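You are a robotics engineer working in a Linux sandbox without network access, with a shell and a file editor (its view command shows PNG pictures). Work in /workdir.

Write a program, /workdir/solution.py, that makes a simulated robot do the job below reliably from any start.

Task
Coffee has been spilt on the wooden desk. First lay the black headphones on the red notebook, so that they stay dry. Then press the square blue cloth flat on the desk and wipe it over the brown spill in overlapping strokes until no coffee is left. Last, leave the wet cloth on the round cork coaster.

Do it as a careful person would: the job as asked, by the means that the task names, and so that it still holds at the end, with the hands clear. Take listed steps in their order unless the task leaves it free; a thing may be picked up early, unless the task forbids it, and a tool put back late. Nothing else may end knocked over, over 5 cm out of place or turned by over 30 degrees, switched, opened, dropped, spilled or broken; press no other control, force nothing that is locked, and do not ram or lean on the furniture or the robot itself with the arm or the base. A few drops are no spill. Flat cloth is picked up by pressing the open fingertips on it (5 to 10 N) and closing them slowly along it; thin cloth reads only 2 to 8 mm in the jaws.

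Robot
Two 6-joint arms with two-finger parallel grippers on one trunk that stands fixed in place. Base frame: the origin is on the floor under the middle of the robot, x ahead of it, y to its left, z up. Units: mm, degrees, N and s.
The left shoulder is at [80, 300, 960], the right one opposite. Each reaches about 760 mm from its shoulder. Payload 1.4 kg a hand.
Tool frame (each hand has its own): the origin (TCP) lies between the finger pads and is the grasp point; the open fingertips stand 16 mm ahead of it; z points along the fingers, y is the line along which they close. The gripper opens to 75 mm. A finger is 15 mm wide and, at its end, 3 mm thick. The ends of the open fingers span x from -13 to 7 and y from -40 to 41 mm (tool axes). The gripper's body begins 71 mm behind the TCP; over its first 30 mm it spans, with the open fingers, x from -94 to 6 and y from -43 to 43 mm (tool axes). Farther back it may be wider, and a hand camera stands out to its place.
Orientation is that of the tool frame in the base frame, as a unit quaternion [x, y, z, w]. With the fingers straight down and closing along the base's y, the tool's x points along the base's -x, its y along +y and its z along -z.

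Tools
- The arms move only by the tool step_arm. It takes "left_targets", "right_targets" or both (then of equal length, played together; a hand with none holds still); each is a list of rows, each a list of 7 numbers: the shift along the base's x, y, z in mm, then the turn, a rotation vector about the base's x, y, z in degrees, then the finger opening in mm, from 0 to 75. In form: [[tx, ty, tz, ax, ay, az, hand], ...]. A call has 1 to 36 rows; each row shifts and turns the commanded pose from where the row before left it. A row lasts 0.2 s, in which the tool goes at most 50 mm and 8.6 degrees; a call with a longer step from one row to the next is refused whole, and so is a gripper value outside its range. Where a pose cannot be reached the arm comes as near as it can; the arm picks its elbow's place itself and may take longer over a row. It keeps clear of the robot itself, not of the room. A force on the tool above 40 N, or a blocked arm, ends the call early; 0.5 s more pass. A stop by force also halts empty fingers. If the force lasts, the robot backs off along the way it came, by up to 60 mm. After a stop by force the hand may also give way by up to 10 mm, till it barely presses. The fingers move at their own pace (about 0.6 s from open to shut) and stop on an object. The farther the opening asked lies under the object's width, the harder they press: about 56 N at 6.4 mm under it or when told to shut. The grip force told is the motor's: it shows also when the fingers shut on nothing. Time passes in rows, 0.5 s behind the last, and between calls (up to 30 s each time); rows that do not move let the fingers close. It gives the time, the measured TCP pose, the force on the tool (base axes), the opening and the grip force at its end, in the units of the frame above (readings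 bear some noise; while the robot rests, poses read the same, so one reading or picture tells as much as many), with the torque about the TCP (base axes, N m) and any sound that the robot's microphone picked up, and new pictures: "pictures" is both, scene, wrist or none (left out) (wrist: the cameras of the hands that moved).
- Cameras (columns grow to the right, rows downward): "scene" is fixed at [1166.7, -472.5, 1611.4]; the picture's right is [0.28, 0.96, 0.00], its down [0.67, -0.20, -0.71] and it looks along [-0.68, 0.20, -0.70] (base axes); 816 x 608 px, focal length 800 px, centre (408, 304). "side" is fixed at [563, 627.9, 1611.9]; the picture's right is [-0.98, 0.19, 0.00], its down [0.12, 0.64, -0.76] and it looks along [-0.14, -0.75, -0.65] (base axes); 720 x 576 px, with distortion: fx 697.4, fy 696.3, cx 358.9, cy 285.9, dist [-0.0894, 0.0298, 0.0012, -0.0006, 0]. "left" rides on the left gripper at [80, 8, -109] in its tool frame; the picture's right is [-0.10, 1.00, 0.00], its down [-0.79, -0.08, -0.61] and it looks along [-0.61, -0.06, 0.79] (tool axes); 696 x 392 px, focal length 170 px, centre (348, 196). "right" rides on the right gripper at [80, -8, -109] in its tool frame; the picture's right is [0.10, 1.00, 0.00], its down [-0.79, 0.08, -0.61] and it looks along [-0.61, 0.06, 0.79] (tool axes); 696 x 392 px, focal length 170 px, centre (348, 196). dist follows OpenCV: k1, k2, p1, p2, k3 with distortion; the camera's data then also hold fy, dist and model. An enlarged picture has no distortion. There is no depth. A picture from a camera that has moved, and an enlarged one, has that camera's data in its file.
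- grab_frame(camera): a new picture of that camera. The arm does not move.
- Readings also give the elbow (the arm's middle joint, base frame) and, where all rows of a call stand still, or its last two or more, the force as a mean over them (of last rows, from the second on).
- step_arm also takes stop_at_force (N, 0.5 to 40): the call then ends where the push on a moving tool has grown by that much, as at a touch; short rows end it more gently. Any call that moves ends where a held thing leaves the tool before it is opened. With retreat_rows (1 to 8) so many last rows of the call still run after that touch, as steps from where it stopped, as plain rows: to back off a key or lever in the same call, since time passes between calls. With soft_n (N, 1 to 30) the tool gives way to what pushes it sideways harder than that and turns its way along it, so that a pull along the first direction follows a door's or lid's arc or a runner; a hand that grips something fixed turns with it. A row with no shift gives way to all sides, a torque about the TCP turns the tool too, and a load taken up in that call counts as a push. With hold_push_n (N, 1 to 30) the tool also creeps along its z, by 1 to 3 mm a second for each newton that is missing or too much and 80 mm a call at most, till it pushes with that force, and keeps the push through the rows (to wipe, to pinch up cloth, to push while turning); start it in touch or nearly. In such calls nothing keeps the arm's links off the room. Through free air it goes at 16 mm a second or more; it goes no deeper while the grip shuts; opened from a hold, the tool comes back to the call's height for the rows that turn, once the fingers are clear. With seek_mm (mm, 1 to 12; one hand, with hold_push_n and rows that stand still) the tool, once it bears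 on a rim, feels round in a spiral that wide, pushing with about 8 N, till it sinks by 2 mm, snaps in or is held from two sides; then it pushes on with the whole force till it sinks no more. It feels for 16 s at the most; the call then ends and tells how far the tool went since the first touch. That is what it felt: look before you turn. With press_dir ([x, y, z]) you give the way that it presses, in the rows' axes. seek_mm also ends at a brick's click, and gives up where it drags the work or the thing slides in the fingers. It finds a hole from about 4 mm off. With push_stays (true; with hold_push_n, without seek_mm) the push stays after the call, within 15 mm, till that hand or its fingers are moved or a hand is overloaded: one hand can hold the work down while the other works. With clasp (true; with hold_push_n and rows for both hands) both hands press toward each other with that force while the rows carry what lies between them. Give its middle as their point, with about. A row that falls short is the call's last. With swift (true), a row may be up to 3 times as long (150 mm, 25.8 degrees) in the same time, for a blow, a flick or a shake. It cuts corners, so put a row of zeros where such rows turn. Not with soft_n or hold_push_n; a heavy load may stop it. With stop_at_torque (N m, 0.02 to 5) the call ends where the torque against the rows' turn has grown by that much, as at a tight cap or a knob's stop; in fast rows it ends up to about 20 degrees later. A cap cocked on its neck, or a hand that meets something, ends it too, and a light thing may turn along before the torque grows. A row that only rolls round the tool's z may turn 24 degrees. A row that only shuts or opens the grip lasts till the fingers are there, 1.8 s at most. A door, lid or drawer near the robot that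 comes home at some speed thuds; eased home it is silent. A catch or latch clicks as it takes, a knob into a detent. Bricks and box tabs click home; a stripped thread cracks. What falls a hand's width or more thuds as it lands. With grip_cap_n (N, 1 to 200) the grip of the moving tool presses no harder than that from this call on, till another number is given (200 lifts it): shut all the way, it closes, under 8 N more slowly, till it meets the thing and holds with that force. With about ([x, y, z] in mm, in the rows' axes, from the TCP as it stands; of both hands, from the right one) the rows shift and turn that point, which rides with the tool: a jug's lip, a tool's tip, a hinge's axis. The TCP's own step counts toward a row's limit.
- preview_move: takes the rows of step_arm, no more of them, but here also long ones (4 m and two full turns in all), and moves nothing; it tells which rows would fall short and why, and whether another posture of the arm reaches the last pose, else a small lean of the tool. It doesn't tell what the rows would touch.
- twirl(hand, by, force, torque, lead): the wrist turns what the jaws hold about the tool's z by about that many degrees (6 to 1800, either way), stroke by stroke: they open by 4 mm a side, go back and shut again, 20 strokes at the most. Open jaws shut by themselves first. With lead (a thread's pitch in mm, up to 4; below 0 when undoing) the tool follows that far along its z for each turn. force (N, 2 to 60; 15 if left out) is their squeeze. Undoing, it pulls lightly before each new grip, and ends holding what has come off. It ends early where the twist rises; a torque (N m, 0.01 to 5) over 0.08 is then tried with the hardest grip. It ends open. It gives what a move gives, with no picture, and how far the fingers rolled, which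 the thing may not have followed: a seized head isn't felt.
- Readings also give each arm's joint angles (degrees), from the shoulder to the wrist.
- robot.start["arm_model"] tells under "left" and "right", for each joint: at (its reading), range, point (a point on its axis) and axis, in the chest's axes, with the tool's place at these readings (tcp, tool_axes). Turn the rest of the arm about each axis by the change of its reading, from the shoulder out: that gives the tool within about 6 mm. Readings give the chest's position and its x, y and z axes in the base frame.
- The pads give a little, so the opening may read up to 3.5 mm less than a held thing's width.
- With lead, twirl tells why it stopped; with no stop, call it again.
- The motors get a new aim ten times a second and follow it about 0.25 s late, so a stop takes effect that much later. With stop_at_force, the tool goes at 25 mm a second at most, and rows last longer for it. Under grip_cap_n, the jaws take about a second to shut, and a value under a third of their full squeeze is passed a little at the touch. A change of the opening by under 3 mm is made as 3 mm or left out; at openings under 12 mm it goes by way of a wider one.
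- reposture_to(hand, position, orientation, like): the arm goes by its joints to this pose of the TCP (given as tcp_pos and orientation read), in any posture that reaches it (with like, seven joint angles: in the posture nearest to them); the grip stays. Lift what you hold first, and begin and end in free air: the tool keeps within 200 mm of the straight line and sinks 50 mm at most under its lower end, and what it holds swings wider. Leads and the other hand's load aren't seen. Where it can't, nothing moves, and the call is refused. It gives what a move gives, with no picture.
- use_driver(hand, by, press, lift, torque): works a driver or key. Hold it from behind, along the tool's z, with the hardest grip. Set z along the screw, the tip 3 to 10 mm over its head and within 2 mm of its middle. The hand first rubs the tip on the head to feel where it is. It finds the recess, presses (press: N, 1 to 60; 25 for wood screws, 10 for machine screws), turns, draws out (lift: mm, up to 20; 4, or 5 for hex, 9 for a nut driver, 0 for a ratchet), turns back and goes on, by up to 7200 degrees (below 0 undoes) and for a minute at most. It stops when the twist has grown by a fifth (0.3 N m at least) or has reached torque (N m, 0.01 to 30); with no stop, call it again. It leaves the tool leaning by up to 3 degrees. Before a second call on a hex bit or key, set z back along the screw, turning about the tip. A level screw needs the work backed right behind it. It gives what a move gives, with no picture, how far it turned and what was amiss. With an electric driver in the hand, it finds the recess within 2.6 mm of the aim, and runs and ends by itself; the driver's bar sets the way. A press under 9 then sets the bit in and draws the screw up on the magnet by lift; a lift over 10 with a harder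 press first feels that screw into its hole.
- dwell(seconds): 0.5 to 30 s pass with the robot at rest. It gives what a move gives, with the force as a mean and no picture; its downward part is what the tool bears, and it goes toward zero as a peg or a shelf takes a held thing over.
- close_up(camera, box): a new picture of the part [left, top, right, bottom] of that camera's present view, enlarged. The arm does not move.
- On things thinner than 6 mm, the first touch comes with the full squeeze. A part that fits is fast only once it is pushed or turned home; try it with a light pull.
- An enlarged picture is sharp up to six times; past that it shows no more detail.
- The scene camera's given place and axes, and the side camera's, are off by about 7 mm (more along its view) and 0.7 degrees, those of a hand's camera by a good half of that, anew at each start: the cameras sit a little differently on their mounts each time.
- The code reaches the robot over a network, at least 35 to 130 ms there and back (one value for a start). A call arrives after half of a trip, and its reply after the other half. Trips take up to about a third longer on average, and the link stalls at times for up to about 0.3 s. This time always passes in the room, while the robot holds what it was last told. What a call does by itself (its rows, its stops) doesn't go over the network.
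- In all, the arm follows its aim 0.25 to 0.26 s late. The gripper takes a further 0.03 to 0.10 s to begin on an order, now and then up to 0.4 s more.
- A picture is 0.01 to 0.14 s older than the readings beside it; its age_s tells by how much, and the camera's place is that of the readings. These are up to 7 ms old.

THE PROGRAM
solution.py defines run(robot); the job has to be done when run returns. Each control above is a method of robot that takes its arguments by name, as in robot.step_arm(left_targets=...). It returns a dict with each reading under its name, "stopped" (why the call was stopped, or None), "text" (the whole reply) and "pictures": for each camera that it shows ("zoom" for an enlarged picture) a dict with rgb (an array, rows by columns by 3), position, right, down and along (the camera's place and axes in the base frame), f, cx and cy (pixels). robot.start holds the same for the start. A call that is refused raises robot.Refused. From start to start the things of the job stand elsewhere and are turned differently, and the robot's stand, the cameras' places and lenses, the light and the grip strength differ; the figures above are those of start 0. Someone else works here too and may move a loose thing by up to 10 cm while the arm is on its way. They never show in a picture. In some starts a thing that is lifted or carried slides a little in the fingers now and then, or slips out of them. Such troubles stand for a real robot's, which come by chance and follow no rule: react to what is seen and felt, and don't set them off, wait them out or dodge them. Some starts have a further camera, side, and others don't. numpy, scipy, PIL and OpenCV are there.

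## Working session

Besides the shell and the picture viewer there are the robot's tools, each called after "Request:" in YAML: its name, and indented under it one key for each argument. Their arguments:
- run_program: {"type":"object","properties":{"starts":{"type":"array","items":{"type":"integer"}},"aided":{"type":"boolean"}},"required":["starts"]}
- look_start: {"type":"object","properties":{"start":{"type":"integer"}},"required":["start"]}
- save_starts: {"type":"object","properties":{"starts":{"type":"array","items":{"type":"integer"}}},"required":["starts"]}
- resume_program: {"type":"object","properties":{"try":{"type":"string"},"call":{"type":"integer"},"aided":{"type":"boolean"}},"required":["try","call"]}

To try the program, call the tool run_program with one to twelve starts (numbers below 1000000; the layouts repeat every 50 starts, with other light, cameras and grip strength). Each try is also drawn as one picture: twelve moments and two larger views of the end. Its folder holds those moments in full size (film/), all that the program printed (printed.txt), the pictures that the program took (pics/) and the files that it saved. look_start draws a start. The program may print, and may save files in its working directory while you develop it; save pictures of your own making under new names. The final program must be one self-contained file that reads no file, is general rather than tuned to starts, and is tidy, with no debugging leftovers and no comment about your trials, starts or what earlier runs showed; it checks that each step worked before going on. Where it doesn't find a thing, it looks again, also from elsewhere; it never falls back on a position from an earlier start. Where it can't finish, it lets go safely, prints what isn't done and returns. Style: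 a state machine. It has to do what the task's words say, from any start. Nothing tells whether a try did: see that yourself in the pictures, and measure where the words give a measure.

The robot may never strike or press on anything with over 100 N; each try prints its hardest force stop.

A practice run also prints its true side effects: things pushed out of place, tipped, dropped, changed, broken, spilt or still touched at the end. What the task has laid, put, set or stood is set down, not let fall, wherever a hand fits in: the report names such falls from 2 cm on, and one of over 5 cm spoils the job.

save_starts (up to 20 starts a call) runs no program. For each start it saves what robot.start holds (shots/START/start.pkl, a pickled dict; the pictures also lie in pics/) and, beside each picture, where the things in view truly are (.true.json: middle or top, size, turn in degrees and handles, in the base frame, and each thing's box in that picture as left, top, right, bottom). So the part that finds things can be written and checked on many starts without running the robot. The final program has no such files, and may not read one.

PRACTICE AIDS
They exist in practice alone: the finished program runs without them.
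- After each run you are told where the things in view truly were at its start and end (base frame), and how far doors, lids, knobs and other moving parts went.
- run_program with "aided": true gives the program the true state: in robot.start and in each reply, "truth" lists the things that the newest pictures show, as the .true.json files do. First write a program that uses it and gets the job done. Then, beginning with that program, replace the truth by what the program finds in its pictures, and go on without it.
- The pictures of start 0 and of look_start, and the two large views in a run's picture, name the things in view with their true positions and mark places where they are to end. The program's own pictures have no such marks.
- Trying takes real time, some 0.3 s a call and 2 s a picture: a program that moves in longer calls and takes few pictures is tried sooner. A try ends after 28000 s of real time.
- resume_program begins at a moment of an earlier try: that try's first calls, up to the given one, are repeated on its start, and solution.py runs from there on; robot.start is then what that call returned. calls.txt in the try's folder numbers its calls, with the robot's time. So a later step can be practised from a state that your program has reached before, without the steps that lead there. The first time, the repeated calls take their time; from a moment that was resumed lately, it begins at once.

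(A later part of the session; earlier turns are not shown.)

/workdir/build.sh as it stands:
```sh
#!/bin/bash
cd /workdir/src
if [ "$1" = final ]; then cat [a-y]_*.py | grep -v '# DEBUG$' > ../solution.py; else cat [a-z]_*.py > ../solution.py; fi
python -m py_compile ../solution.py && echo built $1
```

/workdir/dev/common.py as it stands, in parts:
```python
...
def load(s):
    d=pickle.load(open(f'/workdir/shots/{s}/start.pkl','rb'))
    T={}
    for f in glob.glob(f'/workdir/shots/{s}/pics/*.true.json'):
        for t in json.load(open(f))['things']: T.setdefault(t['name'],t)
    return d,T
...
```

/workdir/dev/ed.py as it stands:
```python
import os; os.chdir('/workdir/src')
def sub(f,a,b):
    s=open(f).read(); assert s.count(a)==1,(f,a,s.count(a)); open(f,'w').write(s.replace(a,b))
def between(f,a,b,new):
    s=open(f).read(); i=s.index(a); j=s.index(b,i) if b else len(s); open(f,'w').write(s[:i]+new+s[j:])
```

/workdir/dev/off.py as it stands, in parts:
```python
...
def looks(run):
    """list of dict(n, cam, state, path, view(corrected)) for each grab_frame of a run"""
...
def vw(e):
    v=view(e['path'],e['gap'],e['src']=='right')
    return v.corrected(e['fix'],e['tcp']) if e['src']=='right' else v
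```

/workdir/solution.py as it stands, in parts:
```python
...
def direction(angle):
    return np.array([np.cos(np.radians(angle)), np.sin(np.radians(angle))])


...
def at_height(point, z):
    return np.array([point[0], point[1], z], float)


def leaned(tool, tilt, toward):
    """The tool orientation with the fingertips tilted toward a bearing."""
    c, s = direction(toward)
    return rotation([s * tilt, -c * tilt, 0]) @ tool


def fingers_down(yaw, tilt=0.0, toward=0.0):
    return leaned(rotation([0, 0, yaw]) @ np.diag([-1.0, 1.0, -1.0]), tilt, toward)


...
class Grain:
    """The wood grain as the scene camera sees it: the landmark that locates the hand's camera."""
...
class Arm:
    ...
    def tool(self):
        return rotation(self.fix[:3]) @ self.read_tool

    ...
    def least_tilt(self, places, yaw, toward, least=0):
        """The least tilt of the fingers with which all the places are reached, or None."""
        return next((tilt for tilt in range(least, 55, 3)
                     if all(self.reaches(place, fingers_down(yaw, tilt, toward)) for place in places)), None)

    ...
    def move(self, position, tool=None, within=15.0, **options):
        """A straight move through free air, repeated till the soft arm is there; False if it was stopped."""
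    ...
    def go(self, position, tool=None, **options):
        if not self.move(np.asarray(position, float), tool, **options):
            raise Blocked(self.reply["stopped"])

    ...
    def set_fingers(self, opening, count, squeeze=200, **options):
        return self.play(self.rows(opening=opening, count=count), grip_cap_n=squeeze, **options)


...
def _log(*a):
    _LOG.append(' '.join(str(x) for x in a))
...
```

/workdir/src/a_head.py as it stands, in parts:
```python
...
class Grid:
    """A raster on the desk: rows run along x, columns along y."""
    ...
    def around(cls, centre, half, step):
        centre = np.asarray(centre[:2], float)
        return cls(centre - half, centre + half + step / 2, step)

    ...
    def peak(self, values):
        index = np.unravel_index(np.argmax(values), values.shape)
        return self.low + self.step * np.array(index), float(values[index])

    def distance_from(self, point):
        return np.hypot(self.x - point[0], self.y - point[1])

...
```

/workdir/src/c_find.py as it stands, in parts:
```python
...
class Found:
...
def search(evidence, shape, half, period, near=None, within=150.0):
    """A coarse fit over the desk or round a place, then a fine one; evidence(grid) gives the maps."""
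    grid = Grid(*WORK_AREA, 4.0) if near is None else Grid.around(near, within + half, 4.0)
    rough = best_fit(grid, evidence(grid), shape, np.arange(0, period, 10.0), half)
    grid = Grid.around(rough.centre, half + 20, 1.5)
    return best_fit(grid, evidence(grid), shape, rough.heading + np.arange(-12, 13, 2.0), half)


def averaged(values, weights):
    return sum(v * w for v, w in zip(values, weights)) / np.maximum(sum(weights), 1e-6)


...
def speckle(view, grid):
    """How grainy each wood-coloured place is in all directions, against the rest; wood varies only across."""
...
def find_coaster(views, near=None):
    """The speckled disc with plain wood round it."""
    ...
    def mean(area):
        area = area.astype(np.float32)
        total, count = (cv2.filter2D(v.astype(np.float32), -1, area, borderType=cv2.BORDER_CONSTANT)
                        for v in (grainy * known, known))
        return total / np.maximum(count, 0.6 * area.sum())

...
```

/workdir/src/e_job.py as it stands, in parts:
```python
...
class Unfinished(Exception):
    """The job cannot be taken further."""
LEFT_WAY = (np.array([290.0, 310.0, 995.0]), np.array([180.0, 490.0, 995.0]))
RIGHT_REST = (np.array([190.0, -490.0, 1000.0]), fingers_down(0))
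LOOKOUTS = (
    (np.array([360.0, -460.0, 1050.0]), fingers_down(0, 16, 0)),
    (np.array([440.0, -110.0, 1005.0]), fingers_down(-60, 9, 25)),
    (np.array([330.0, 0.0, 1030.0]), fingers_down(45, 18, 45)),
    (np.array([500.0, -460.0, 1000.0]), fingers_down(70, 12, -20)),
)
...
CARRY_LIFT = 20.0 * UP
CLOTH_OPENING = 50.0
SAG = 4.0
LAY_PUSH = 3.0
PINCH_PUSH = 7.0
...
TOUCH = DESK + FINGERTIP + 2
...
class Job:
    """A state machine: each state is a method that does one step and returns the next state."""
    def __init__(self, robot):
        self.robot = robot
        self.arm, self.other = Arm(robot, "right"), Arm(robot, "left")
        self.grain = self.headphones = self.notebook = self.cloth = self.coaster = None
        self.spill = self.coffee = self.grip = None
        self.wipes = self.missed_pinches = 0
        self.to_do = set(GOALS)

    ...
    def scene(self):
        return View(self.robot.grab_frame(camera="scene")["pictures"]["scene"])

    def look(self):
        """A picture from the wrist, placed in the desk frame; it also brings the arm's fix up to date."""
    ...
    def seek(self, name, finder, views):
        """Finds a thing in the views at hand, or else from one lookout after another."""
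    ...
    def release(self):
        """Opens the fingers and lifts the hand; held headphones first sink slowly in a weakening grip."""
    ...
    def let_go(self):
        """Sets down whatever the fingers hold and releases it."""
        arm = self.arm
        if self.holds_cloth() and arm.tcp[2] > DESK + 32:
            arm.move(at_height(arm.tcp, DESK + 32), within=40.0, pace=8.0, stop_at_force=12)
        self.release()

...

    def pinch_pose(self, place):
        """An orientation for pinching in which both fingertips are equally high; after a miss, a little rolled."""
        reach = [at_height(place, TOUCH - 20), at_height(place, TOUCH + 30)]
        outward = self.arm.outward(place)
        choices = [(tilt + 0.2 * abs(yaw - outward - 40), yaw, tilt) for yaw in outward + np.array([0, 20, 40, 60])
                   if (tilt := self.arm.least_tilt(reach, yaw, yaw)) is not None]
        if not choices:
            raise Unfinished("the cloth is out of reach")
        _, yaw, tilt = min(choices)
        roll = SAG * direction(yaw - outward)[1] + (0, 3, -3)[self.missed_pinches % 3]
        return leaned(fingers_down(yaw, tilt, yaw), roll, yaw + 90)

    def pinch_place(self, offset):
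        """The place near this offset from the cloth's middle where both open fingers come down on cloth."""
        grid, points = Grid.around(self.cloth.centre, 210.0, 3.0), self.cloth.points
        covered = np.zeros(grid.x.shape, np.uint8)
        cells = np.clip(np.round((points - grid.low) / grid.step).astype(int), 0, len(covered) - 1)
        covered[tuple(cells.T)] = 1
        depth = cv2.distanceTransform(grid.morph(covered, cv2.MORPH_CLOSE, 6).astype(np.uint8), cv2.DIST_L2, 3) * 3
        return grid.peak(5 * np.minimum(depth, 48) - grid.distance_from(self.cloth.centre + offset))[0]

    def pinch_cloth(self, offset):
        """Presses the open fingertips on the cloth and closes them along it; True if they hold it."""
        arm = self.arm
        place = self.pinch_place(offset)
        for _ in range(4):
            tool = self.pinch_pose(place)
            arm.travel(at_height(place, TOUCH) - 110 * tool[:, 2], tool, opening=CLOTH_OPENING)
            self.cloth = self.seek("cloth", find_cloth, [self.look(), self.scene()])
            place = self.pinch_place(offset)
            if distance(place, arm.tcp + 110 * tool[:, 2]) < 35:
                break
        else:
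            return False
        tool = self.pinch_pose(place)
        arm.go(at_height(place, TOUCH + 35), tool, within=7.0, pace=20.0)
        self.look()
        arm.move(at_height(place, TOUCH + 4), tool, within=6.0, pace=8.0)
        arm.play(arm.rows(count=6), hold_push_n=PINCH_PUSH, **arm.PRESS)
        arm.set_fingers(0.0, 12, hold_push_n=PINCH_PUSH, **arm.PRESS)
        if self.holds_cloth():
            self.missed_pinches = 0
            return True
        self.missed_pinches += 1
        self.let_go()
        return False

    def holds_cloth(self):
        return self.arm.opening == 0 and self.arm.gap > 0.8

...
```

```bash
cd /workdir; awk '/STATE take_cloth/{p=1} /STATE wipe/{p=0} p' runs/016_start22/log.txt | cut -c1-170; grep -c OTHER runs/016_*/log.txt; grep OTHER runs/016_*/log.txt | cut -c1-160 | head -20
```

```text
STATE take_cloth_to_wipe
   33 t=50.0 n=13 d=[-118, 79, 13] o=45 -> [428, -140, 973] yaw=-7 lean=[6.3, 2.4] F=[10, 3, 2] gap=44.5  
   34 t=53.2 n=13 d=[-12, 127, -26] o=50 -> [414, -13, 954] yaw=81 lean=[6.8, 11.7] F=[-10, -8, -5] gap=50.3  
   35 grab_frame ['right']
      fix [0.7, -1.9, 2.9, 0.5, -9.0, -1.4] (40, 42)
   36 grab_frame ['scene']
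      find_cloth: [376.6, 24.0] h=0 s=38250.00
   37 t=55.0 n=4 d=[0, 3, -79] o=50 -> [411, 1, 872] yaw=81 lean=[-1.0, 5.9] F=[-5, -4, 0] gap=50.3  
   38 grab_frame ['right']
      fix None (40, 42)
      fix None (40, 42)
   39 t=56.5 n=4 d=[1, -1, -30] o=50 -> [414, 3, 847] yaw=80 lean=[-1.2, 6.5] F=[0, 0, 1] gap=50.3  
   40 t=57.3 n=1 d=[-1, -3, -5] o=50 -> [413, 0, 840] yaw=80 lean=[-1.9, 6.2] F=[-1, 0, 2] gap=50.3  
   41 t=59.1 n=6 d=[0, 0, 0] o=50 -> [413, 0, 840] yaw=80 lean=[-1.8, 6.3] F=[7, 8, 8] gap=50.3 [7.0] 
   42 t=63.9 n=12 d=[0, 0, 0] o=0 -> [421, 0, 837] yaw=80 lean=[0.7, 7.3] F=[2, 3, 10] gap=0.0 [7.0] 
      TRUE cleaning cloth [367.0, 50.0, 822.0] z=839.0 open=0.97
   43 t=64.9 n=1 d=[0, 0, 0] o=24 -> [416, 1, 838] yaw=80 lean=[-0.2, 7.1] F=[2, 4, 11] gap=23.8  
      TRUE cleaning cloth [366.0, 51.0, 821.0] z=830.0 open=1.0
   44 t=66.7 n=6 d=[0, 0, 35] o=45 -> [412, -2, 845] yaw=80 lean=[-2.0, 5.8] F=[-8, -8, 0] gap=45.2  
      TRUE cleaning cloth [371.0, 49.0, 821.0] z=825.0 open=1.0
   45 t=69.1 n=9 d=[4, -11, 110] o=45 -> [414, -12, 945] yaw=81 lean=[3.3, 11.1] F=[0, 0, -2] gap=45.2  
STATE take_cloth_to_wipe
   46 t=70.0 n=1 d=[7, -1, 2] o=50 -> [423, -13, 950] yaw=81 lean=[5.0, 14.3] F=[6, 5, 3] gap=50.3  
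   47 grab_frame ['right']
      fix [0.6, -2.4, 3.0, -1.8, -7.1, -1.3] (41, 43)
   48 grab_frame ['scene']
      find_cloth: [374.2, 25.3] h=0 s=38034.00
   49 t=71.7 n=4 d=[-10, 13, -77] o=50 -> [412, -1, 882] yaw=81 lean=[-2.8, 7.4] F=[2, 0, 1] gap=50.3  
   50 t=72.7 n=1 d=[-1, 3, -9] o=50 -> [410, 2, 873] yaw=80 lean=[-4.5, 6.7] F=[5, 4, 2] gap=50.3  
   51 grab_frame ['right']
      fix None (41, 43)
      fix [1.0, -2.2, 2.8, 0.8, -8.5, -3.3] (18, 18)
   52 t=74.4 n=4 d=[-3, 0, -29] o=50 -> [409, 0, 840] yaw=80 lean=[-5.1, 6.4] F=[5, 3, 3] gap=50.3  
      TRUE cleaning cloth [371.0, 49.0, 821.0] z=826.0 open=1.0
   53 t=76.2 n=6 d=[0, 0, 0] o=50 -> [409, 0, 840] yaw=80 lean=[-4.7, 6.6] F=[5, 4, 6] gap=50.3 [7.0] 
   54 t=84.8 n=12 d=[0, 0, 0] o=0 -> [415, 2, 836] yaw=80 lean=[-2.8, 7.3] F=[3, 3, 9] gap=2.0 [7.0] 
      TRUE cleaning cloth [373.0, 50.0, 822.0] z=841.0 open=0.94
runs/016_start12/log.txt:1
runs/016_start13/log.txt:1
runs/016_start15/log.txt:0
runs/016_start17/log.txt:2
runs/016_start19/log.txt:1
runs/016_start22/log.txt:3
runs/016_start23/log.txt:1
runs/016_start24/log.txt:0
runs/016_start12/log.txt:      OTHER rechargeable cell [725.0, 192.0, 831.0] nearest [725.0, 162.0, 831.0]
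runs/016_start13/log.txt:      OTHER rechargeable cell [675.0, 152.0, 831.0] nearest [675.0, 182.0, 831.0]
runs/016_start17/log.txt:      OTHER rechargeable cell [675.0, 102.0, 831.0] nearest [675.0, 162.0, 831.0]
runs/016_start17/log.txt:      OTHER rechargeable cell [675.0, 132.0, 831.0] nearest [675.0, 162.0, 831.0]
runs/016_start19/log.txt:      OTHER rechargeable cell [675.0, 152.0, 831.0] nearest [675.0, 182.0, 831.0]
runs/016_start22/log.txt:      OTHER rechargeable cell [675.0, 82.0, 831.0] nearest [675.0, 52.0, 831.0]
runs/016_start22/log.txt:      OTHER rechargeable cell [675.0, 112.0, 831.0] nearest [675.0, 82.0, 831.0]
runs/016_start22/log.txt:      OTHER rechargeable cell [675.0, 142.0, 831.0] nearest [675.0, 112.0, 831.0]
runs/016_start23/log.txt:      OTHER rechargeable cell [625.0, 152.0, 831.0] nearest [625.0, 182.0, 831.0]
```

```bash
cd /workdir; cat > dev/pinch.py <<'E'
import re,glob,sys,numpy as np
for f in sorted(sum([glob.glob(f'/workdir/runs/{r}_start*/log.txt') for r in sys.argv[1:]],[])):
    L=open(f).read().split('\n'); st=None; prev=None
    for l in L:
        if l.startswith('STATE'): st=l.split()[1]
        m=re.search(r'o=(\d+) -> \[(.*?)\] yaw=(\S+) lean=\[(.*?)\] F=\[(.*?)\] gap=(\S+) \[7.0\]',l)
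        if m:
            p=np.array(eval(m[2])); yaw=float(m[3]); ln=np.array(eval(m[4])); F=eval(m[5])
            if m[1]!='0': prev=(p,ln); continue
            c=np.array([np.cos(np.radians(yaw+90)),np.sin(np.radians(yaw+90))]); a=np.array([c[1],-c[0]])
            out=np.degrees(np.arctan2(p[1]+300,p[0]-80))
            print(f.split('/')[-2][:12].ljust(12),st[:4],f'rel={yaw-out:4.0f} tilt={prev[1]@a:5.1f} roll={prev[1]@c:5.1f}->{ln@c:5.1f} shift={(p-prev[0])[:2]@c:5.1f} dz={p[2]-prev[0][2]} z={p[2]} Fz={F[2]} gap={m[6]}')
E
python dev/pinch.py 012 013 016 | sort -k2,2 -s | awk '{print}' 
```

```text
012_start1   put_ rel=  39 tilt=  9.6 roll= -0.4-> -0.8 shift=  0.1 dz=-1 z=832 Fz=9 gap=2.1
012_start3   put_ rel=  37 tilt= 18.1 roll= -0.1-> -0.0 shift=  2.2 dz=-1 z=840 Fz=8 gap=3.1
012_start8   put_ rel=  37 tilt=  0.5 roll= -0.4-> -0.3 shift=  0.9 dz=2 z=836 Fz=1 gap=4.7
013_start0   put_ rel=  39 tilt=  9.4 roll= -0.4-> -1.0 shift= -1.9 dz=-1 z=832 Fz=9 gap=2.6
013_start2   put_ rel=  38 tilt= 21.0 roll= -0.6-> -0.9 shift=  1.3 dz=-1 z=845 Fz=10 gap=2.2
013_start2   put_ rel=  40 tilt=  0.0 roll= -0.6->  0.2 shift=  4.0 dz=0 z=853 Fz=10 gap=4.4
013_start4   put_ rel=  38 tilt= 12.6 roll= -0.2-> -2.0 shift= -3.8 dz=-3 z=827 Fz=8 gap=2.5
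013_start5   put_ rel=  38 tilt=  6.8 roll= -0.8-> -0.6 shift=  2.0 dz=1 z=846 Fz=1 gap=3.8
013_start6   put_ rel=  38 tilt=  0.1 roll= -0.2-> -0.2 shift=  1.0 dz=0 z=838 Fz=9 gap=3.2
013_start7   put_ rel=  38 tilt=  0.7 roll= -0.5-> -0.6 shift= -0.1 dz=0 z=836 Fz=9 gap=2.4
013_start9   put_ rel=  38 tilt=  6.3 roll= -0.3-> -0.8 shift=  0.0 dz=1 z=841 Fz=1 gap=4.3
012_start1   take rel=  39 tilt= 23.6 roll= -0.8-> -2.0 shift= -4.9 dz=-2 z=834 Fz=9 gap=2.2
012_start3   take rel=  41 tilt= 33.1 roll= -2.8-> -4.3 shift= -8.2 dz=-3 z=840 Fz=9 gap=1.7
012_start8   take rel=  38 tilt=  0.2 roll= -0.4-> -0.8 shift= -1.1 dz=-1 z=833 Fz=8 gap=2.2
013_start0   take rel=  20 tilt= 27.8 roll= -1.3-> -2.6 shift= -4.6 dz=-3 z=829 Fz=8 gap=0.4
013_start0   take rel=  39 tilt= 26.8 roll= -0.8-> -1.4 shift= -3.7 dz=-2 z=835 Fz=9 gap=2.2
013_start2   take rel=  41 tilt= 35.2 roll= -1.8-> -2.6 shift= -6.8 dz=-2 z=841 Fz=8 gap=1.8
013_start4   take rel=  41 tilt= 35.2 roll= -1.8-> -3.0 shift= -7.7 dz=-1 z=835 Fz=8 gap=0.0
013_start4   take rel=  40 tilt= 27.2 roll= -1.7-> -3.4 shift= -7.9 dz=-2 z=835 Fz=8 gap=2.1
013_start5   take rel=  38 tilt= 19.0 roll= -1.1-> -1.3 shift=  0.3 dz=-1 z=843 Fz=10 gap=2.2
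013_start6   take rel=  38 tilt=  0.5 roll= -0.3-> -0.4 shift=  2.0 dz=-1 z=837 Fz=10 gap=2.2
013_start7   take rel=  38 tilt= 12.6 roll= -0.4-> -1.2 shift= -1.7 dz=-1 z=836 Fz=8 gap=2.1
013_start9   take rel=  38 tilt= 21.3 roll= -0.7-> -1.5 shift= -1.2 dz=-1 z=840 Fz=11 gap=2.4
012_start10  put_ rel=  39 tilt=  0.4 roll= -0.3-> -1.5 shift= -5.0 dz=-1 z=828 Fz=10 gap=2.3
012_start14  put_ rel=  59 tilt= -0.5 roll= -0.4-> -1.8 shift= -4.1 dz=-1 z=838 Fz=9 gap=3.1
012_start18  put_ rel=  38 tilt= 12.6 roll= -0.0-> -0.4 shift=  2.0 dz=0 z=840 Fz=10 gap=3.0
012_start20  put_ rel=  38 tilt= 17.7 roll= -0.1-> -0.9 shift= -2.8 dz=-1 z=838 Fz=8 gap=3.0
012_start20  put_ rel=  43 tilt= -0.3 roll= -1.0-> -1.3 shift= -4.3 dz=-1 z=847 Fz=9 gap=5.2
013_start11  put_ rel=  38 tilt=  3.1 roll=  0.0-> -1.7 shift= -4.1 dz=2 z=843 Fz=0 gap=3.6
013_start11  put_ rel=  41 tilt=  0.5 roll= -0.2->  0.4 shift=  4.8 dz=0 z=847 Fz=10 gap=3.6
016_start12  put_ rel=  38 tilt=  5.8 roll=  2.3->  0.4 shift= -5.8 dz=-1 z=838 Fz=9 gap=3.0
016_start13  put_ rel=  38 tilt= 12.6 roll=  2.7->  0.4 shift= -6.9 dz=-2 z=835 Fz=11 gap=3.2
016_start15  put_ rel=  39 tilt=  3.0 roll=  2.1->  0.3 shift= -4.0 dz=-2 z=840 Fz=10 gap=2.8
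016_start17  put_ rel=  39 tilt= -0.1 roll=  2.3->  0.3 shift= -7.0 dz=-2 z=839 Fz=9 gap=3.6
016_start17  put_ rel=  43 tilt=  0.8 roll=  2.3-> -0.4 shift=-10.3 dz=-3 z=842 Fz=9 gap=6.2
016_start19  put_ rel=  38 tilt= 12.2 roll=  2.2-> -0.4 shift= -8.0 dz=-2 z=833 Fz=10 gap=3.0
016_start22  put_ rel=  39 tilt=  0.3 roll=  2.4->  0.2 shift= -9.0 dz=-2 z=836 Fz=10 gap=2.3
016_start23  put_ rel=  39 tilt= -0.0 roll=  2.4->  0.3 shift= -8.2 dz=-2 z=834 Fz=9 gap=3.1
016_start24  put_ rel=  38 tilt= -0.0 roll=  2.3-> -1.0 shift= -9.9 dz=-2 z=841 Fz=9 gap=3.6
012_start10  take rel=  39 tilt= 18.4 roll= -0.7-> -1.8 shift= -4.3 dz=-1 z=830 Fz=10 gap=2.0
012_start14  take rel=  39 tilt= 26.8 roll= -0.9-> -0.9 shift=  0.8 dz=-2 z=845 Fz=10 gap=2.4
012_start18  take rel=  20 tilt= 33.0 roll= -1.3-> -2.0 shift= -3.5 dz=-1 z=836 Fz=8 gap=2.1
012_start20  take rel=  19 tilt= 30.4 roll= -0.8-> -1.1 shift= -1.8 dz=-1 z=836 Fz=7 gap=2.2
013_start11  take rel=  37 tilt= 15.2 roll= -0.1-> -0.9 shift= -0.2 dz=1 z=843 Fz=0 gap=4.8
016_start12  take rel=  39 tilt= 23.9 roll=  1.8-> -0.1 shift= -8.2 dz=-2 z=839 Fz=9 gap=1.9
016_start13  take rel=  39 tilt= 30.1 roll=  0.8-> -0.2 shift= -7.8 dz=-3 z=832 Fz=10 gap=1.8
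016_start15  take rel=  38 tilt= 18.3 roll=  2.8->  0.4 shift= -7.4 dz=-2 z=841 Fz=9 gap=1.6
016_start17  take rel=  38 tilt= 11.8 roll=  2.6->  0.7 shift= -4.9 dz=-1 z=841 Fz=10 gap=2.2
016_start19  take rel=  39 tilt= 27.0 roll=  1.1-> -1.3 shift= -8.2 dz=1 z=837 Fz=0 gap=4.2
016_start22  take rel=  39 tilt=  5.9 roll=  2.9->  0.6 shift= -7.9 dz=-3 z=837 Fz=10 gap=0.0
016_start22  take rel=  38 tilt=  5.7 roll=  5.8->  4.0 shift= -5.6 dz=-4 z=836 Fz=9 gap=2.0
016_start23  take rel=  38 tilt= 12.1 roll=  2.4->  0.8 shift= -5.3 dz=-2 z=836 Fz=8 gap=1.9
016_start24  take rel=  38 tilt= 12.3 roll=  2.2->  0.4 shift= -4.8 dz=-2 z=839 Fz=8 gap=1.9
```

```bash
cd /workdir/dev; python - <<'E'
from ed import *
f='e_job.py'
between(f,"    def pinch_pose(self, place):","    def pinch_place(self",'''    def pinch_pose(self, place):
        """An orientation for pinching in which both fingertips are equally high."""
        reach = [at_height(place, TOUCH - 20), at_height(place, TOUCH + 30)]
        outward = self.arm.outward(place)
        choices = [(tilt + 0.2 * abs(yaw - outward - 40), yaw, tilt) for yaw in outward + np.array([0, 20, 40, 60])
                   if (tilt := self.arm.least_tilt(reach, yaw, yaw)) is not None]
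        if not choices:
            raise Unfinished("the cloth is out of reach")
        _, yaw, tilt = min(choices)
        return leaned(fingers_down(yaw, tilt, yaw), self.pinch_roll - 0.05 * tilt, yaw + 90)

''')
between(f,"        arm.set_fingers(0.0, 12, hold_push_n=PINCH_PUSH","    def holds_cloth(self)",'''        pressed = arm.tcp
        arm.set_fingers(0.0, 12, hold_push_n=PINCH_PUSH, **arm.PRESS)
        if self.holds_cloth():
            self.pinch_roll = 0.0
            return True
        # The closing fingers draw the hand toward the lower fingertip, which tells how to level them.
        self.pinch_roll += np.clip(0.25 * (arm.tcp - pressed) @ tool[:, 1], -2, 2)
        self.let_go()
        return False

''')
sub(f,"        self.wipes = self.missed_pinches = 0\n","        self.wipes, self.pinch_roll = 0, 0.0\n")
sub(f,"SAG = 4.0\n","")
E
cd /workdir; ./build.sh; python - <<'E'
import solution as S, numpy as np
print(S.fingers_down(80)[:,1], S.direction(170))
E
cat >> solution.py <<'E'

def _exp(self):
    for place in LEFT_WAY:
        self.other.move(place, within=80.0)
    self.arm.go(*RIGHT_REST, within=40.0)
    self.grain = Grain(self.scene())
    self.arm.go(*LOOKOUTS[0], within=40.0)
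    views = [self.grain.view, self.look()]
    self.cloth = self.seek("cloth", find_cloth, views)
    _log('STATE take')
    for off, roll in (((35, -25), 0), ((40, 30), -2), ((0, -45), 1.5), ((-10, 40), 0), ((45,-50), -1), ((-40, -20), -2)):
        self.pinch_roll = roll
        if self.pinch_cloth(np.array(off, float)):
            self.release()
Job.survey = _exp
E
```

```text
built
[-0.98480775  0.17364818  0.        ] [-0.98480775  0.17364818]
```

Request:
run_program:
  starts: [4,3,22]

```text
start 4: the program ran to its end; ended at 124 s after 84 calls; force stops 0; side effects: cloth was laid on the spill, not wiped over it; picture: runs/017_start4/film.png
truly, at the start (base frame, mm): headphones middle [721.0, -395.0, 862.0], turned -90.0 degrees; notebook middle [636.0, -112.0, 826.0], turned 13.0 degrees; cleaning cloth middle [423.0, 148.0, 821.0], its own corners [[313.0, 248.0, 821.0], [326.0, 41.0, 821.0], [525.0, 51.0, 821.0], [512.0, 258.0, 822.0]], 100% lying open; coaster middle [463.0, -333.0, 823.0], turned -104.0 degrees; memory card middle [585.0, 70.0, 825.0], turned -82.0 degrees; memory card middle [585.0, 110.0, 825.0], turned -89.0 degrees; card tray middle [585.0, 110.0, 825.0], turned -90.0 degrees; memory card middle [585.0, 150.0, 825.0], turned -96.0 degrees; usb stick middle [581.0, 220.0, 824.0], turned -90.0 degrees; usb stick middle [586.0, 265.0, 824.0], turned -78.0 degrees
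truly, at the end (base frame, mm): headphones middle [721.0, -395.0, 862.0], turned -90.0 degrees; notebook middle [636.0, -112.0, 826.0], turned 13.0 degrees; cleaning cloth middle [430.0, 136.0, 823.0], its own corners [[326.0, 234.0, 821.0], [344.0, 35.0, 821.0], [508.0, 32.0, 821.0], [524.0, 238.0, 823.0]], 91% lying open; coaster middle [463.0, -333.0, 823.0], turned -104.0 degrees; memory card middle [585.0, 70.0, 825.0], turned -82.0 degrees; memory card middle [585.0, 110.0, 825.0], turned -89.0 degrees; card tray middle [585.0, 110.0, 825.0], turned -90.0 degrees; memory card middle [585.0, 150.0, 825.0], turned -96.0 degrees; usb stick middle [581.0, 220.0, 824.0], turned -90.0 degrees; usb stick middle [586.0, 265.0, 824.0], turned -78.0 degrees; pen middle [655.0, 200.0, 825.0], turned -83.0 degrees; rechargeable cell middle [725.0, 152.0, 831.0], turned -90.0 degrees; rechargeable cell middle [725.0, 182.0, 831.0], turned -90.0 degrees; cell tray middle [725.0, 195.0, 827.0], turned -90.0 degrees; rechargeable cell middle [725.0, 212.0, 831.0], turned -90.0 degrees; rechargeable cell middle [725.0, 242.0, 831.0], turned -90.0 degrees
truly, parts that move: microphone turns from 0 (shut) to 25 (open) degrees: 0 at the start, 0 to 0 on the way, 0 at the end; ctrl key slides from 0 (shut) to 2 (open) mm: -0 at the start, -0 to -0 on the way, -0 at the end; fn key slides from 0 (shut) to 2 (open) mm: -0 at the start, -0 to -0 on the way, -0 at the end; alt key slides from 0 (shut) to 2 (open) mm: -0 at the start, -0 to -0 on the way, -0 at the end; shift key slides from 0 (shut) to 2 (open) mm: -0 at the start, -0 to -0 on the way, -0 at the end; letter z key slides from 0 (shut) to 2 (open) mm: -0 at the start, -0 to -0 on the way, -0 at the end; caps key slides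 from 0 (shut) to 2 (open) mm: -0 at the start, -0 to -0 on the way, -0 at the end; letter x key slides from 0 (shut) to 2 (open) mm: -0 at the start, -0 to -0 on the way, -0 at the end
Not done: the headphones are not on the notebook; the coffee is not wiped up; the cloth is not on the coaster.

start 3: the program ran to its end; ended at 124 s after 80 calls; force stops 0; side effects: cloth was laid on the spill, not wiped over it; picture: runs/017_start3/film.png
truly, at the start (base frame, mm): headphones middle [721.0, -395.0, 862.0], turned -90.0 degrees; notebook middle [686.0, -125.0, 826.0], turned 85.0 degrees; cleaning cloth middle [423.0, 148.0, 821.0], its own corners [[313.0, 248.0, 821.0], [326.0, 41.0, 821.0], [525.0, 51.0, 821.0], [512.0, 258.0, 822.0]], 100% lying open; coaster middle [449.0, -310.0, 823.0], turned 99.0 degrees; usb stick middle [586.0, 265.0, 824.0], turned -78.0 degrees; usb stick middle [581.0, 220.0, 824.0], turned -90.0 degrees; memory card middle [585.0, 150.0, 825.0], turned -96.0 degrees; memory card middle [585.0, 110.0, 825.0], turned -89.0 degrees; card tray middle [585.0, 110.0, 825.0], turned -90.0 degrees; memory card middle [585.0, 70.0, 825.0], turned -82.0 degrees; pen middle [655.0, 200.0, 825.0], turned -83.0 degrees; foam windscreen middle [482.0, -735.0, 1249.0], turned -162.0 degrees; microphone middle [518.0, -736.0, 1200.0], turned to 0.0 degrees (shut 0.0, open 25.0); spare windscreen middle [705.0, 310.0, 868.0], turned -90.0 degrees
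truly, at the end (base frame, mm): headphones middle [721.0, -395.0, 862.0], turned -90.0 degrees; notebook middle [686.0, -125.0, 826.0], turned 85.0 degrees; cleaning cloth middle [424.0, 140.0, 823.0], its own corners [[323.0, 244.0, 821.0], [333.0, 45.0, 821.0], [510.0, 35.0, 821.0], [510.0, 242.0, 822.0]], 90% lying open; coaster middle [449.0, -310.0, 823.0], turned 99.0 degrees; memory card middle [585.0, 70.0, 825.0], turned -82.0 degrees; memory card middle [585.0, 110.0, 825.0], turned -89.0 degrees; card tray middle [585.0, 110.0, 825.0], turned -90.0 degrees; memory card middle [585.0, 150.0, 825.0], turned -96.0 degrees; usb stick middle [581.0, 220.0, 824.0], turned -90.0 degrees; usb stick middle [586.0, 265.0, 824.0], turned -78.0 degrees; pen middle [655.0, 200.0, 825.0], turned -83.0 degrees; rechargeable cell middle [725.0, 152.0, 831.0], turned -90.0 degrees; rechargeable cell middle [725.0, 182.0, 831.0], turned -90.0 degrees; cell tray middle [725.0, 195.0, 827.0], turned -90.0 degrees; rechargeable cell middle [725.0, 212.0, 831.0], turned -90.0 degrees; rechargeable cell middle [725.0, 242.0, 831.0], turned -90.0 degrees
truly, parts that move: microphone turns from 0 (shut) to 25 (open) degrees: 0 at the start, 0 to 0 on the way, 0 at the end; ctrl key slides from 0 (shut) to 2 (open) mm: -0 at the start, -0 to -0 on the way, -0 at the end; fn key slides from 0 (shut) to 2 (open) mm: -0 at the start, -0 to -0 on the way, -0 at the end; alt key slides from 0 (shut) to 2 (open) mm: -0 at the start, -0 to -0 on the way, -0 at the end; shift key slides from 0 (shut) to 2 (open) mm: -0 at the start, -0 to -0 on the way, -0 at the end; letter z key slides from 0 (shut) to 2 (open) mm: -0 at the start, -0 to -0 on the way, -0 at the end; caps key slides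 from 0 (shut) to 2 (open) mm: -0 at the start, -0 to -0 on the way, -0 at the end; letter x key slides from 0 (shut) to 2 (open) mm: -0 at the start, -0 to -0 on the way, -0 at the end
Not done: the headphones are not on the notebook; the coffee is not wiped up; the cloth is not on the coaster.

start 22: the program ran to its end; ended at 135 s after 79 calls; force stops 0; side effects: cloth was laid on the spill, not wiped over it; picture: runs/017_start22/film.png
truly, at the start (base frame, mm): headphones middle [671.0, -495.0, 862.0], turned -90.0 degrees; notebook middle [640.0, -232.0, 826.0], turned 46.0 degrees; cleaning cloth middle [373.0, 48.0, 821.0], its own corners [[263.0, 148.0, 821.0], [276.0, -59.0, 821.0], [475.0, -49.0, 821.0], [462.0, 158.0, 822.0]], 100% lying open; coaster middle [390.0, -629.0, 823.0], turned -99.0 degrees; usb stick middle [536.0, 165.0, 824.0], turned -78.0 degrees; usb stick middle [531.0, 120.0, 824.0], turned -90.0 degrees; spare windscreen middle [655.0, 210.0, 868.0], turned -90.0 degrees; memory card middle [535.0, 50.0, 825.0], turned -96.0 degrees; pen middle [605.0, 100.0, 825.0], turned -83.0 degrees; memory card middle [535.0, 10.0, 825.0], turned -89.0 degrees; card tray middle [535.0, 10.0, 825.0], turned -90.0 degrees; memory card middle [535.0, -30.0, 825.0], turned -82.0 degrees; rechargeable cell middle [675.0, 142.0, 831.0], turned -90.0 degrees
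truly, at the end (base frame, mm): headphones middle [671.0, -495.0, 862.0], turned -90.0 degrees; notebook middle [640.0, -232.0, 826.0], turned 46.0 degrees; cleaning cloth middle [388.0, 32.0, 823.0], its own corners [[279.0, 121.0, 821.0], [309.0, -81.0, 821.0], [478.0, -56.0, 821.0], [458.0, 149.0, 822.0]], 90% lying open; coaster middle [390.0, -629.0, 823.0], turned -99.0 degrees; memory card middle [535.0, 10.0, 825.0], turned -89.0 degrees; card tray middle [535.0, 10.0, 825.0], turned -90.0 degrees; memory card middle [535.0, -30.0, 825.0], turned -82.0 degrees; memory card middle [535.0, 50.0, 825.0], turned -96.0 degrees; usb stick middle [531.0, 120.0, 824.0], turned -90.0 degrees; usb stick middle [536.0, 165.0, 824.0], turned -78.0 degrees; pen middle [605.0, 100.0, 825.0], turned -83.0 degrees; rechargeable cell middle [675.0, 52.0, 831.0], turned -90.0 degrees; rechargeable cell middle [675.0, 82.0, 831.0], turned -90.0 degrees; cell tray middle [675.0, 95.0, 827.0], turned -90.0 degrees; rechargeable cell middle [675.0, 112.0, 831.0], turned -90.0 degrees; rechargeable cell middle [675.0, 142.0, 831.0], turned -90.0 degrees
truly, parts that move: ctrl key slides from 0 (shut) to 2 (open) mm: -0 at the start, -0 to -0 on the way, -0 at the end; fn key slides from 0 (shut) to 2 (open) mm: -0 at the start, -0 to -0 on the way, -0 at the end; shift key slides from 0 (shut) to 2 (open) mm: -0 at the start, -0 to -0 on the way, -0 at the end; caps key slides from 0 (shut) to 2 (open) mm: -0 at the start, -0 to -0 on the way, -0 at the end; alt key slides from 0 (shut) to 2 (open) mm: -0 at the start, -0 to -0 on the way, -0 at the end; letter z key slides from 0 (shut) to 2 (open) mm: -0 at the start, -0 to -0 on the way, -0 at the end; tab key slides from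 0 (shut) to 2 (open) mm: -0 at the start, -0 to -0 on the way, -0 at the end
Not done: the headphones are not on the notebook; the coffee is not wiped up; the cloth is not on the coaster.
```

```bash
cd /workdir; python dev/pinch.py 017; ./build.sh
```

```text
017_start22  take rel=  39 tilt=  6.6 roll= -0.7-> -0.7 shift= -1.0 dz=0 z=836 Fz=9 gap=2.3
017_start22  take rel=  39 tilt= 18.3 roll= -3.4-> -4.3 shift= -2.6 dz=-2 z=839 Fz=8 gap=2.0
017_start22  take rel=  39 tilt=  0.5 roll=  1.2-> -0.4 shift= -4.1 dz=1 z=840 Fz=0 gap=4.7
017_start22  take rel=  39 tilt=  9.0 roll= -0.5-> -1.0 shift=  0.0 dz=-1 z=839 Fz=10 gap=2.3
017_start22  take rel=  38 tilt=  0.5 roll= -1.3-> -2.1 shift=  1.0 dz=-1 z=836 Fz=9 gap=2.0
017_start22  take rel=  38 tilt=  0.8 roll= -2.2-> -2.7 shift= -0.1 dz=-2 z=835 Fz=11 gap=0.0
017_start3   take rel=  42 tilt= 32.7 roll= -4.4-> -6.0 shift= -8.4 dz=-3 z=841 Fz=8 gap=0.0
017_start3   take rel=  24 tilt= 37.1 roll= -7.5-> -8.2 shift= -5.8 dz=-4 z=839 Fz=7 gap=0.0
017_start3   take rel=  39 tilt= 24.9 roll= -0.6-> -1.7 shift= -4.0 dz=-2 z=839 Fz=9 gap=2.0
017_start3   take rel=  22 tilt= 35.5 roll= -4.0-> -5.0 shift= -5.8 dz=-3 z=839 Fz=9 gap=2.0
017_start3   take rel=  42 tilt= 29.5 roll= -4.6-> -6.2 shift= -7.8 dz=-4 z=839 Fz=9 gap=0.3
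017_start3   take rel=  40 tilt= 20.8 roll= -3.9-> -5.1 shift= -3.9 dz=-2 z=840 Fz=8 gap=2.0
017_start4   take rel=  43 tilt= 35.1 roll= -4.6-> -5.9 shift= -7.0 dz=-3 z=835 Fz=7 gap=0.0
017_start4   take rel=  26 tilt= 38.7 roll= -8.6-> -9.3 shift= -7.0 dz=-5 z=833 Fz=8 gap=0.0
017_start4   take rel=  39 tilt= 23.8 roll= -0.6-> -2.2 shift= -5.4 dz=-1 z=835 Fz=9 gap=2.3
017_start4   take rel=  22 tilt= 34.6 roll= -4.0-> -4.6 shift= -3.9 dz=-3 z=834 Fz=8 gap=1.5
017_start4   take rel=  42 tilt= 29.9 roll= -4.6-> -5.8 shift= -6.4 dz=-3 z=836 Fz=9 gap=1.5
017_start4   take rel=  40 tilt= 20.8 roll= -3.9-> -5.2 shift= -5.3 dz=-2 z=837 Fz=9 gap=1.9
built
```

```bash
cd /workdir/dev; python - <<'E'
from ed import *
f='e_job.py'
sub(f,"self.pinch_roll - 0.05 * tilt, yaw + 90)","SAG * tilt, yaw + 90)")
sub(f,'''in which both fingertips are equally high."""''','''in which both fingertips are equally high once the tilted hand is pressed."""''')
between(f,"        pressed = arm.tcp\n","    def holds_cloth(self)",'''        arm.set_fingers(0.0, 12, hold_push_n=PINCH_PUSH, **arm.PRESS)
        if self.holds_cloth():
            return True
        self.let_go()
        return False

''')
sub(f,"        self.wipes, self.pinch_roll = 0, 0.0\n","        self.wipes = 0\n")
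sub(f,"CLOTH_OPENING = 50.0\n","CLOTH_OPENING = 50.0\nSAG = 0.045\n")
E
cd /workdir; ./build.sh; cat dev/off.py; ls runs/016_start17 runs/016_start17/pics | head -30
```

```text
built
import sys,json,glob,cv2,numpy as np,os
np.set_printoptions(suppress=True,precision=1,linewidth=170)
ns={'__name__':'sol'}
import types; M=types.ModuleType('sol'); sys.modules['sol']=M
exec('\n'.join(open(f).read() for f in sorted(glob.glob('/workdir/src/[a-y]_*.py'))),M.__dict__)
globals().update({k:v for k,v in M.__dict__.items() if not k.startswith('__')})
from common import loadpic,tile,load
CAM_T=np.array([80,-8,-108.3]); CAM_AX=np.array([[0.10,1,0],[-0.79,0.08,-0.61],[-0.61,0.06,0.79]])
u,_,vt=np.linalg.svd(CAM_AX); CAM_AX=u@vt
def view(path,gap=75,wrist=None):
    p=loadpic(path); v=View(p)
    if wrist or (wrist is None and 'right' in path):
        v.tool=v.axes.T@CAM_AX; v.tcp=v.origin-v.tool@CAM_T; v.hide_gripper(v.tcp,v.tool,gap)
    return v
def show(a): return np.ascontiguousarray(a[::-1,::-1])
def rgb(v,g,z=820): 
    px=v.project(g.points(z))-.5; return cv2.remap(v.rgb,px,None,1)[...,::-1].copy()
def classes(t):
    o=np.zeros(t.seen.shape+(3,),'u1'); o[t.seen]=(255,255,255); o[t.wood]=(120,180,220); o[t.black>.5]=(70,70,70); o[t.cloth]=(255,100,0); o[t.notebook]=(0,0,255); o[t.coffee]=(0,200,0); return o
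S7=[0,1,3,8,10,14,18,20,22,25,26,29]
def reg(path,ref,gap=75,wrist=None,fix=None):
    v=view(path,gap,wrist); G=Grain(ref); G.support=None; x=G.locate(v,v.tcp,np.zeros(6) if fix is None else fix)
    return (v.corrected(x,v.tcp) if x is not None else v),x,G.support
def truth(s):
    import pickle
    return load(s%50)[1]
def looks(run):
    """list of dict(n, cam, state, path, view(corrected)) for each grab_frame of a run"""
    d=f'/workdir/runs/{run}/'; meta=json.load(open(d+'meta.json')); out=[]; state=None; fix=np.zeros(6)
    files={c:[f for f in sorted(glob.glob(d+f'pics/*_{c}.png')) if '000_' not in f] for c in('right','scene','zoom')}
    for l in open(d+'log.txt'):
        w=l.split()
        if w and w[0]=='STATE': state=w[1]
        if len(w)>2 and w[1] in('grab_frame','close_up'):
            cam='zoom' if w[1]=='close_up' else w[2].strip("[]',"); m=meta[w[0]]; e=dict(n=int(w[0]),cam=cam,state=state,path=files[cam].pop(0),gap=m['gap'],tcp=np.array(m['tcp']))
            if m.get('fix'): fix=np.array(m['fix'])
            e['fix']=fix; e['src']=w[2].strip("[]',"); out.append(e)
    return out
def vw(e):
    v=view(e['path'],e['gap'],e['src']=='right')
    return v.corrected(e['fix'],e['tcp']) if e['src']=='right' else v
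runs/016_start17:
calls.txt
film
film.png
log.txt
meta.json
pics
printed.txt
solution.py

runs/016_start17/pics:
000_left.json
000_left.png
000_right.json
000_right.png
000_scene.json
000_scene.png
000_side.json
000_side.png
004_scene.json
004_scene.png
006_right.json
006_right.png
009_right.json
009_right.png
011_right.json
011_right.png
022_right.json
022_right.png
023_scene.json
```

```bash
cd /workdir/dev; cat > co.py <<'E'
from off import *
import pickle,re
def maps(views,near):
    grid = Grid.around(near, 160.0, 1.0)
    values, weights = zip(*(speckle(view, grid) for view in views))
    return grid, averaged(values, weights), sum(weights) > 0
out=[]
for run in sorted(os.path.basename(p) for r in('012','013','016') for p in glob.glob(f'/workdir/runs/{r}_*')):
    L=looks(run); log=open(f'/workdir/runs/{run}/log.txt').read()
    m=re.search(r'find_coaster: \[(.*?)\]',log)
    if not m: continue
    ref=np.array(eval(m[1])); 
    seen_check=False
    for a,b in zip(L,L[1:]):
        if a['state']=='check_all': break
        if a['state']=='put_cloth_away' and a['gap']<10 and a['cam']=='right' and b['cam']=='scene':
            vs=[vw(a),vw(b)]; f=find_coaster(vs)
            out.append((run,a['n'],ref,a['tcp'][:2]+a['fix'][3:5],None if f is None else (f.centre,f.score),maps(vs,ref)[1:]))
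pickle.dump(out,open('/workdir/out/co.pkl','wb'))
E
time python co.py; cat > co2.py <<'E'
from off import *
import pickle
out=pickle.load(open('/workdir/out/co.pkl','rb')); ims=[]
for run,n,ref,tcp,f,(g,k) in out:
    grid=Grid.around(ref,160.,1.); r=Grid.around((0,0),60.,1.).distance_from((0,0)); res=[]
    for th,R in((0.5,50),(0.6,50),(0.7,48)):
        s=cv2.filter2D(((g-th)*k).astype('f'),-1,(r<R).astype('f'),borderType=cv2.BORDER_CONSTANT)
        res.append(grid.peak(s)[0]-ref)
    print(run,n,'d=%3.0f'%np.linalg.norm(tcp-ref),'known=%.2f'%k[grid.distance_from(ref)<50].mean(),None if f is None else (f[0]-ref,round(f[1],2)),*res)
    if np.linalg.norm(tcp-ref)<40:
        im=cv2.cvtColor(np.clip(g*120+60,0,255).astype('u1'),cv2.COLOR_GRAY2BGR); im[~k]=(120,0,0); cv2.circle(im,(160,160),50,(0,0,255),1); ims.append(im[60:260,60:260])
ims=ims[:28]; ims+=[ims[0]*0]*(-len(ims)%7)
cv2.imwrite('/workdir/out/a.png',np.vstack([np.hstack(ims[i:i+7]) for i in range(0,len(ims),7)]))
E
python co2.py
```

```text
012_start1 73 d=174 known=1.00 (array([0., 4.]), 1.21) [-2.  3.] [-2.  3.] [-3.  5.]
012_start1 76 d=  3 known=0.95 (array([-2., -6.]), 1.32) [-2. -5.] [-2. -5.] [-3. -4.]
012_start10 80 d=122 known=1.00 (array([0., 0.]), 1.08) [-2.  0.] [-2.  0.] [-2.  0.]
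012_start10 83 d=  5 known=0.98 (array([ 0., -2.]), 1.11) [-1. -2.] [-1. -2.] [-1. -3.]
012_start14 69 d=121 known=1.00 (array([-4.,  2.]), 1.19) [-4.  2.] [-4.  2.] [-3.  4.]
012_start14 72 d=  7 known=0.93 (array([-8., -2.]), 1.26) [-9. -1.] [-9. -1.] [-7. -1.]
012_start18 72 d=146 known=1.00 (array([0., 4.]), 1.15) [-1.  6.] [-1.  6.] [0. 9.]
012_start18 75 d=  2 known=0.99 (array([-2., -2.]), 1.16) [-1. -1.] [-1. -1.] [1. 0.]
012_start20 72 d=149 known=1.00 (array([2., 4.]), 0.89) [-7.  4.] [-7.  4.] [-10.   4.]
012_start20 75 d=  6 known=0.57 (array([ 4., -6.]), 1.27) [ 2. -7.] [ 2. -7.] [ 3. -8.]
012_start3 67 d=128 known=1.00 (array([0., 2.]), 1.24) [-3.  3.] [-3.  3.] [-4.  4.]
012_start3 70 d=  2 known=0.73 (array([ 2., -6.]), 1.25) [ 1. -9.] [ 1. -8.] [ 1. -9.]
012_start8 67 d=112 known=1.00 (array([-4.,  2.]), 1.07) [-6.  4.] [-6.  4.] [-6.  5.]
012_start8 70 d=  4 known=0.97 (array([-2., -6.]), 1.06) [-6.  4.] [-6.  4.] [-6.  2.]
013_start0 90 d=160 known=1.00 (array([2., 2.]), 1.23) [-5.  5.] [-5.  5.] [-4.  7.]
013_start0 93 d=  9 known=0.98 (array([ 2., -2.]), 1.15) [-6.  0.] [-6.  0.] [-7.  1.]
013_start11 69 d=129 known=1.00 (array([0., 0.]), 1.26) [1. 1.] [1. 1.] [1. 1.]
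013_start11 72 d=  1 known=0.54 (array([ 0., -4.]), 1.16) [-1. -3.] [ 0. -3.] [ 2. -6.]
013_start2 77 d=150 known=1.00 (array([0., 0.]), 1.16) [0. 1.] [0. 1.] [0. 0.]
013_start2 80 d=  3 known=0.73 (array([-4., -4.]), 1.0) [-4. -4.] [-4. -4.] [-3. -6.]
013_start4 90 d=162 known=1.00 (array([0., 4.]), 1.16) [-4.  3.] [-4.  3.] [-5.  3.]
013_start4 93 d=  3 known=0.97 (array([ 0., -2.]), 1.24) [-2. -4.] [-1. -4.] [-3. -2.]
013_start5 76 d=113 known=1.00 (array([2., 0.]), 1.22) [-2.  2.] [-2.  2.] [-2.  4.]
013_start5 79 d=  1 known=0.83 (array([ 4., -2.]), 1.26) [-3. -1.] [-3. -1.] [-3. -2.]
013_start6 71 d=113 known=1.00 (array([-2.,  2.]), 1.13) [-3.  2.] [-3.  2.] [-4.  3.]
013_start6 74 d=  4 known=0.98 (array([0., 0.]), 1.1) [ 4. -3.] [ 4. -3.] [ 4. -5.]
013_start7 71 d=171 known=1.00 (array([0., 0.]), 1.19) [-2.  0.] [-2.  0.] [-4.  0.]
013_start7 74 d=  3 known=0.93 (array([0., 0.]), 1.15) [-3. -1.] [-3. -1.] [-4. -1.]
013_start9 70 d=139 known=1.00 (array([0., 0.]), 1.34) [-1.  0.] [-1.  0.] [-2.  1.]
013_start9 73 d=  6 known=0.84 (array([ 0., -2.]), 1.26) [-3. -4.] [-3. -4.] [-3. -4.]
016_start12 72 d=140 known=1.00 (array([0., 2.]), 1.24) [0. 3.] [0. 3.] [0. 3.]
016_start12 75 d=  3 known=0.57 (array([-2., -4.]), 1.4) [-2. -4.] [-2. -4.] [-1. -4.]
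016_start13 69 d=140 known=1.00 (array([2., 2.]), 1.23) [-2.  4.] [-2.  4.] [-2.  5.]
016_start13 72 d=  4 known=0.92 (array([-2., -2.]), 1.3) [-4. -2.] [-4. -2.] [-4. -2.]
016_start15 71 d=138 known=1.00 (array([0., 2.]), 1.04) [-3.  4.] [-3.  4.] [-2.  5.]
016_start15 74 d=  5 known=0.88 (array([ 2., -2.]), 1.13) [1. 6.] [0. 5.] [0. 7.]
016_start17 72 d=154 known=1.00 (array([2., 2.]), 1.09) [0. 2.] [0. 2.] [-1.  2.]
016_start17 75 d=  6 known=0.42 (array([  0., -14.]), 1.03) [  3. -11.] [  3. -10.] [  3. -12.]
016_start17 78 d= 14 known=0.33 (array([ -8., -22.]), 0.85) [ -1. -11.] [ -1. -10.] [  0. -12.]
016_start19 67 d=129 known=1.00 (array([0., 4.]), 1.08) [-2.  4.] [-2.  4.] [-3.  6.]
016_start19 70 d=  4 known=0.93 (array([ 2., -2.]), 1.26) [ 0. -4.] [ 1. -4.] [ 1. -6.]
016_start22 84 d=122 known=1.00 (array([2., 0.]), 1.33) [-1.  0.] [-1.  0.] [-1.  2.]
016_start22 87 d=  2 known=0.76 (array([-2., -2.]), 1.27) [-4.  3.] [-4.  3.] [-3.  5.]
016_start23 67 d=139 known=1.00 (array([2., 2.]), 1.27) [-1.  4.] [-1.  4.] [-2.  6.]
016_start23 70 d=  4 known=0.93 (array([2., 0.]), 1.36) [6. 5.] [5. 5.] [5. 7.]
016_start24 77 d=145 known=1.00 (array([4., 2.]), 1.07) [-2.  3.] [-2.  3.] [-1.  2.]
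016_start24 80 d=  9 known=0.81 (array([4., 0.]), 1.16) [-3. -2.] [-3. -2.] [ 6. -3.]
real	0m12.059s
user	0m11.496s
sys	0m0.960s
```

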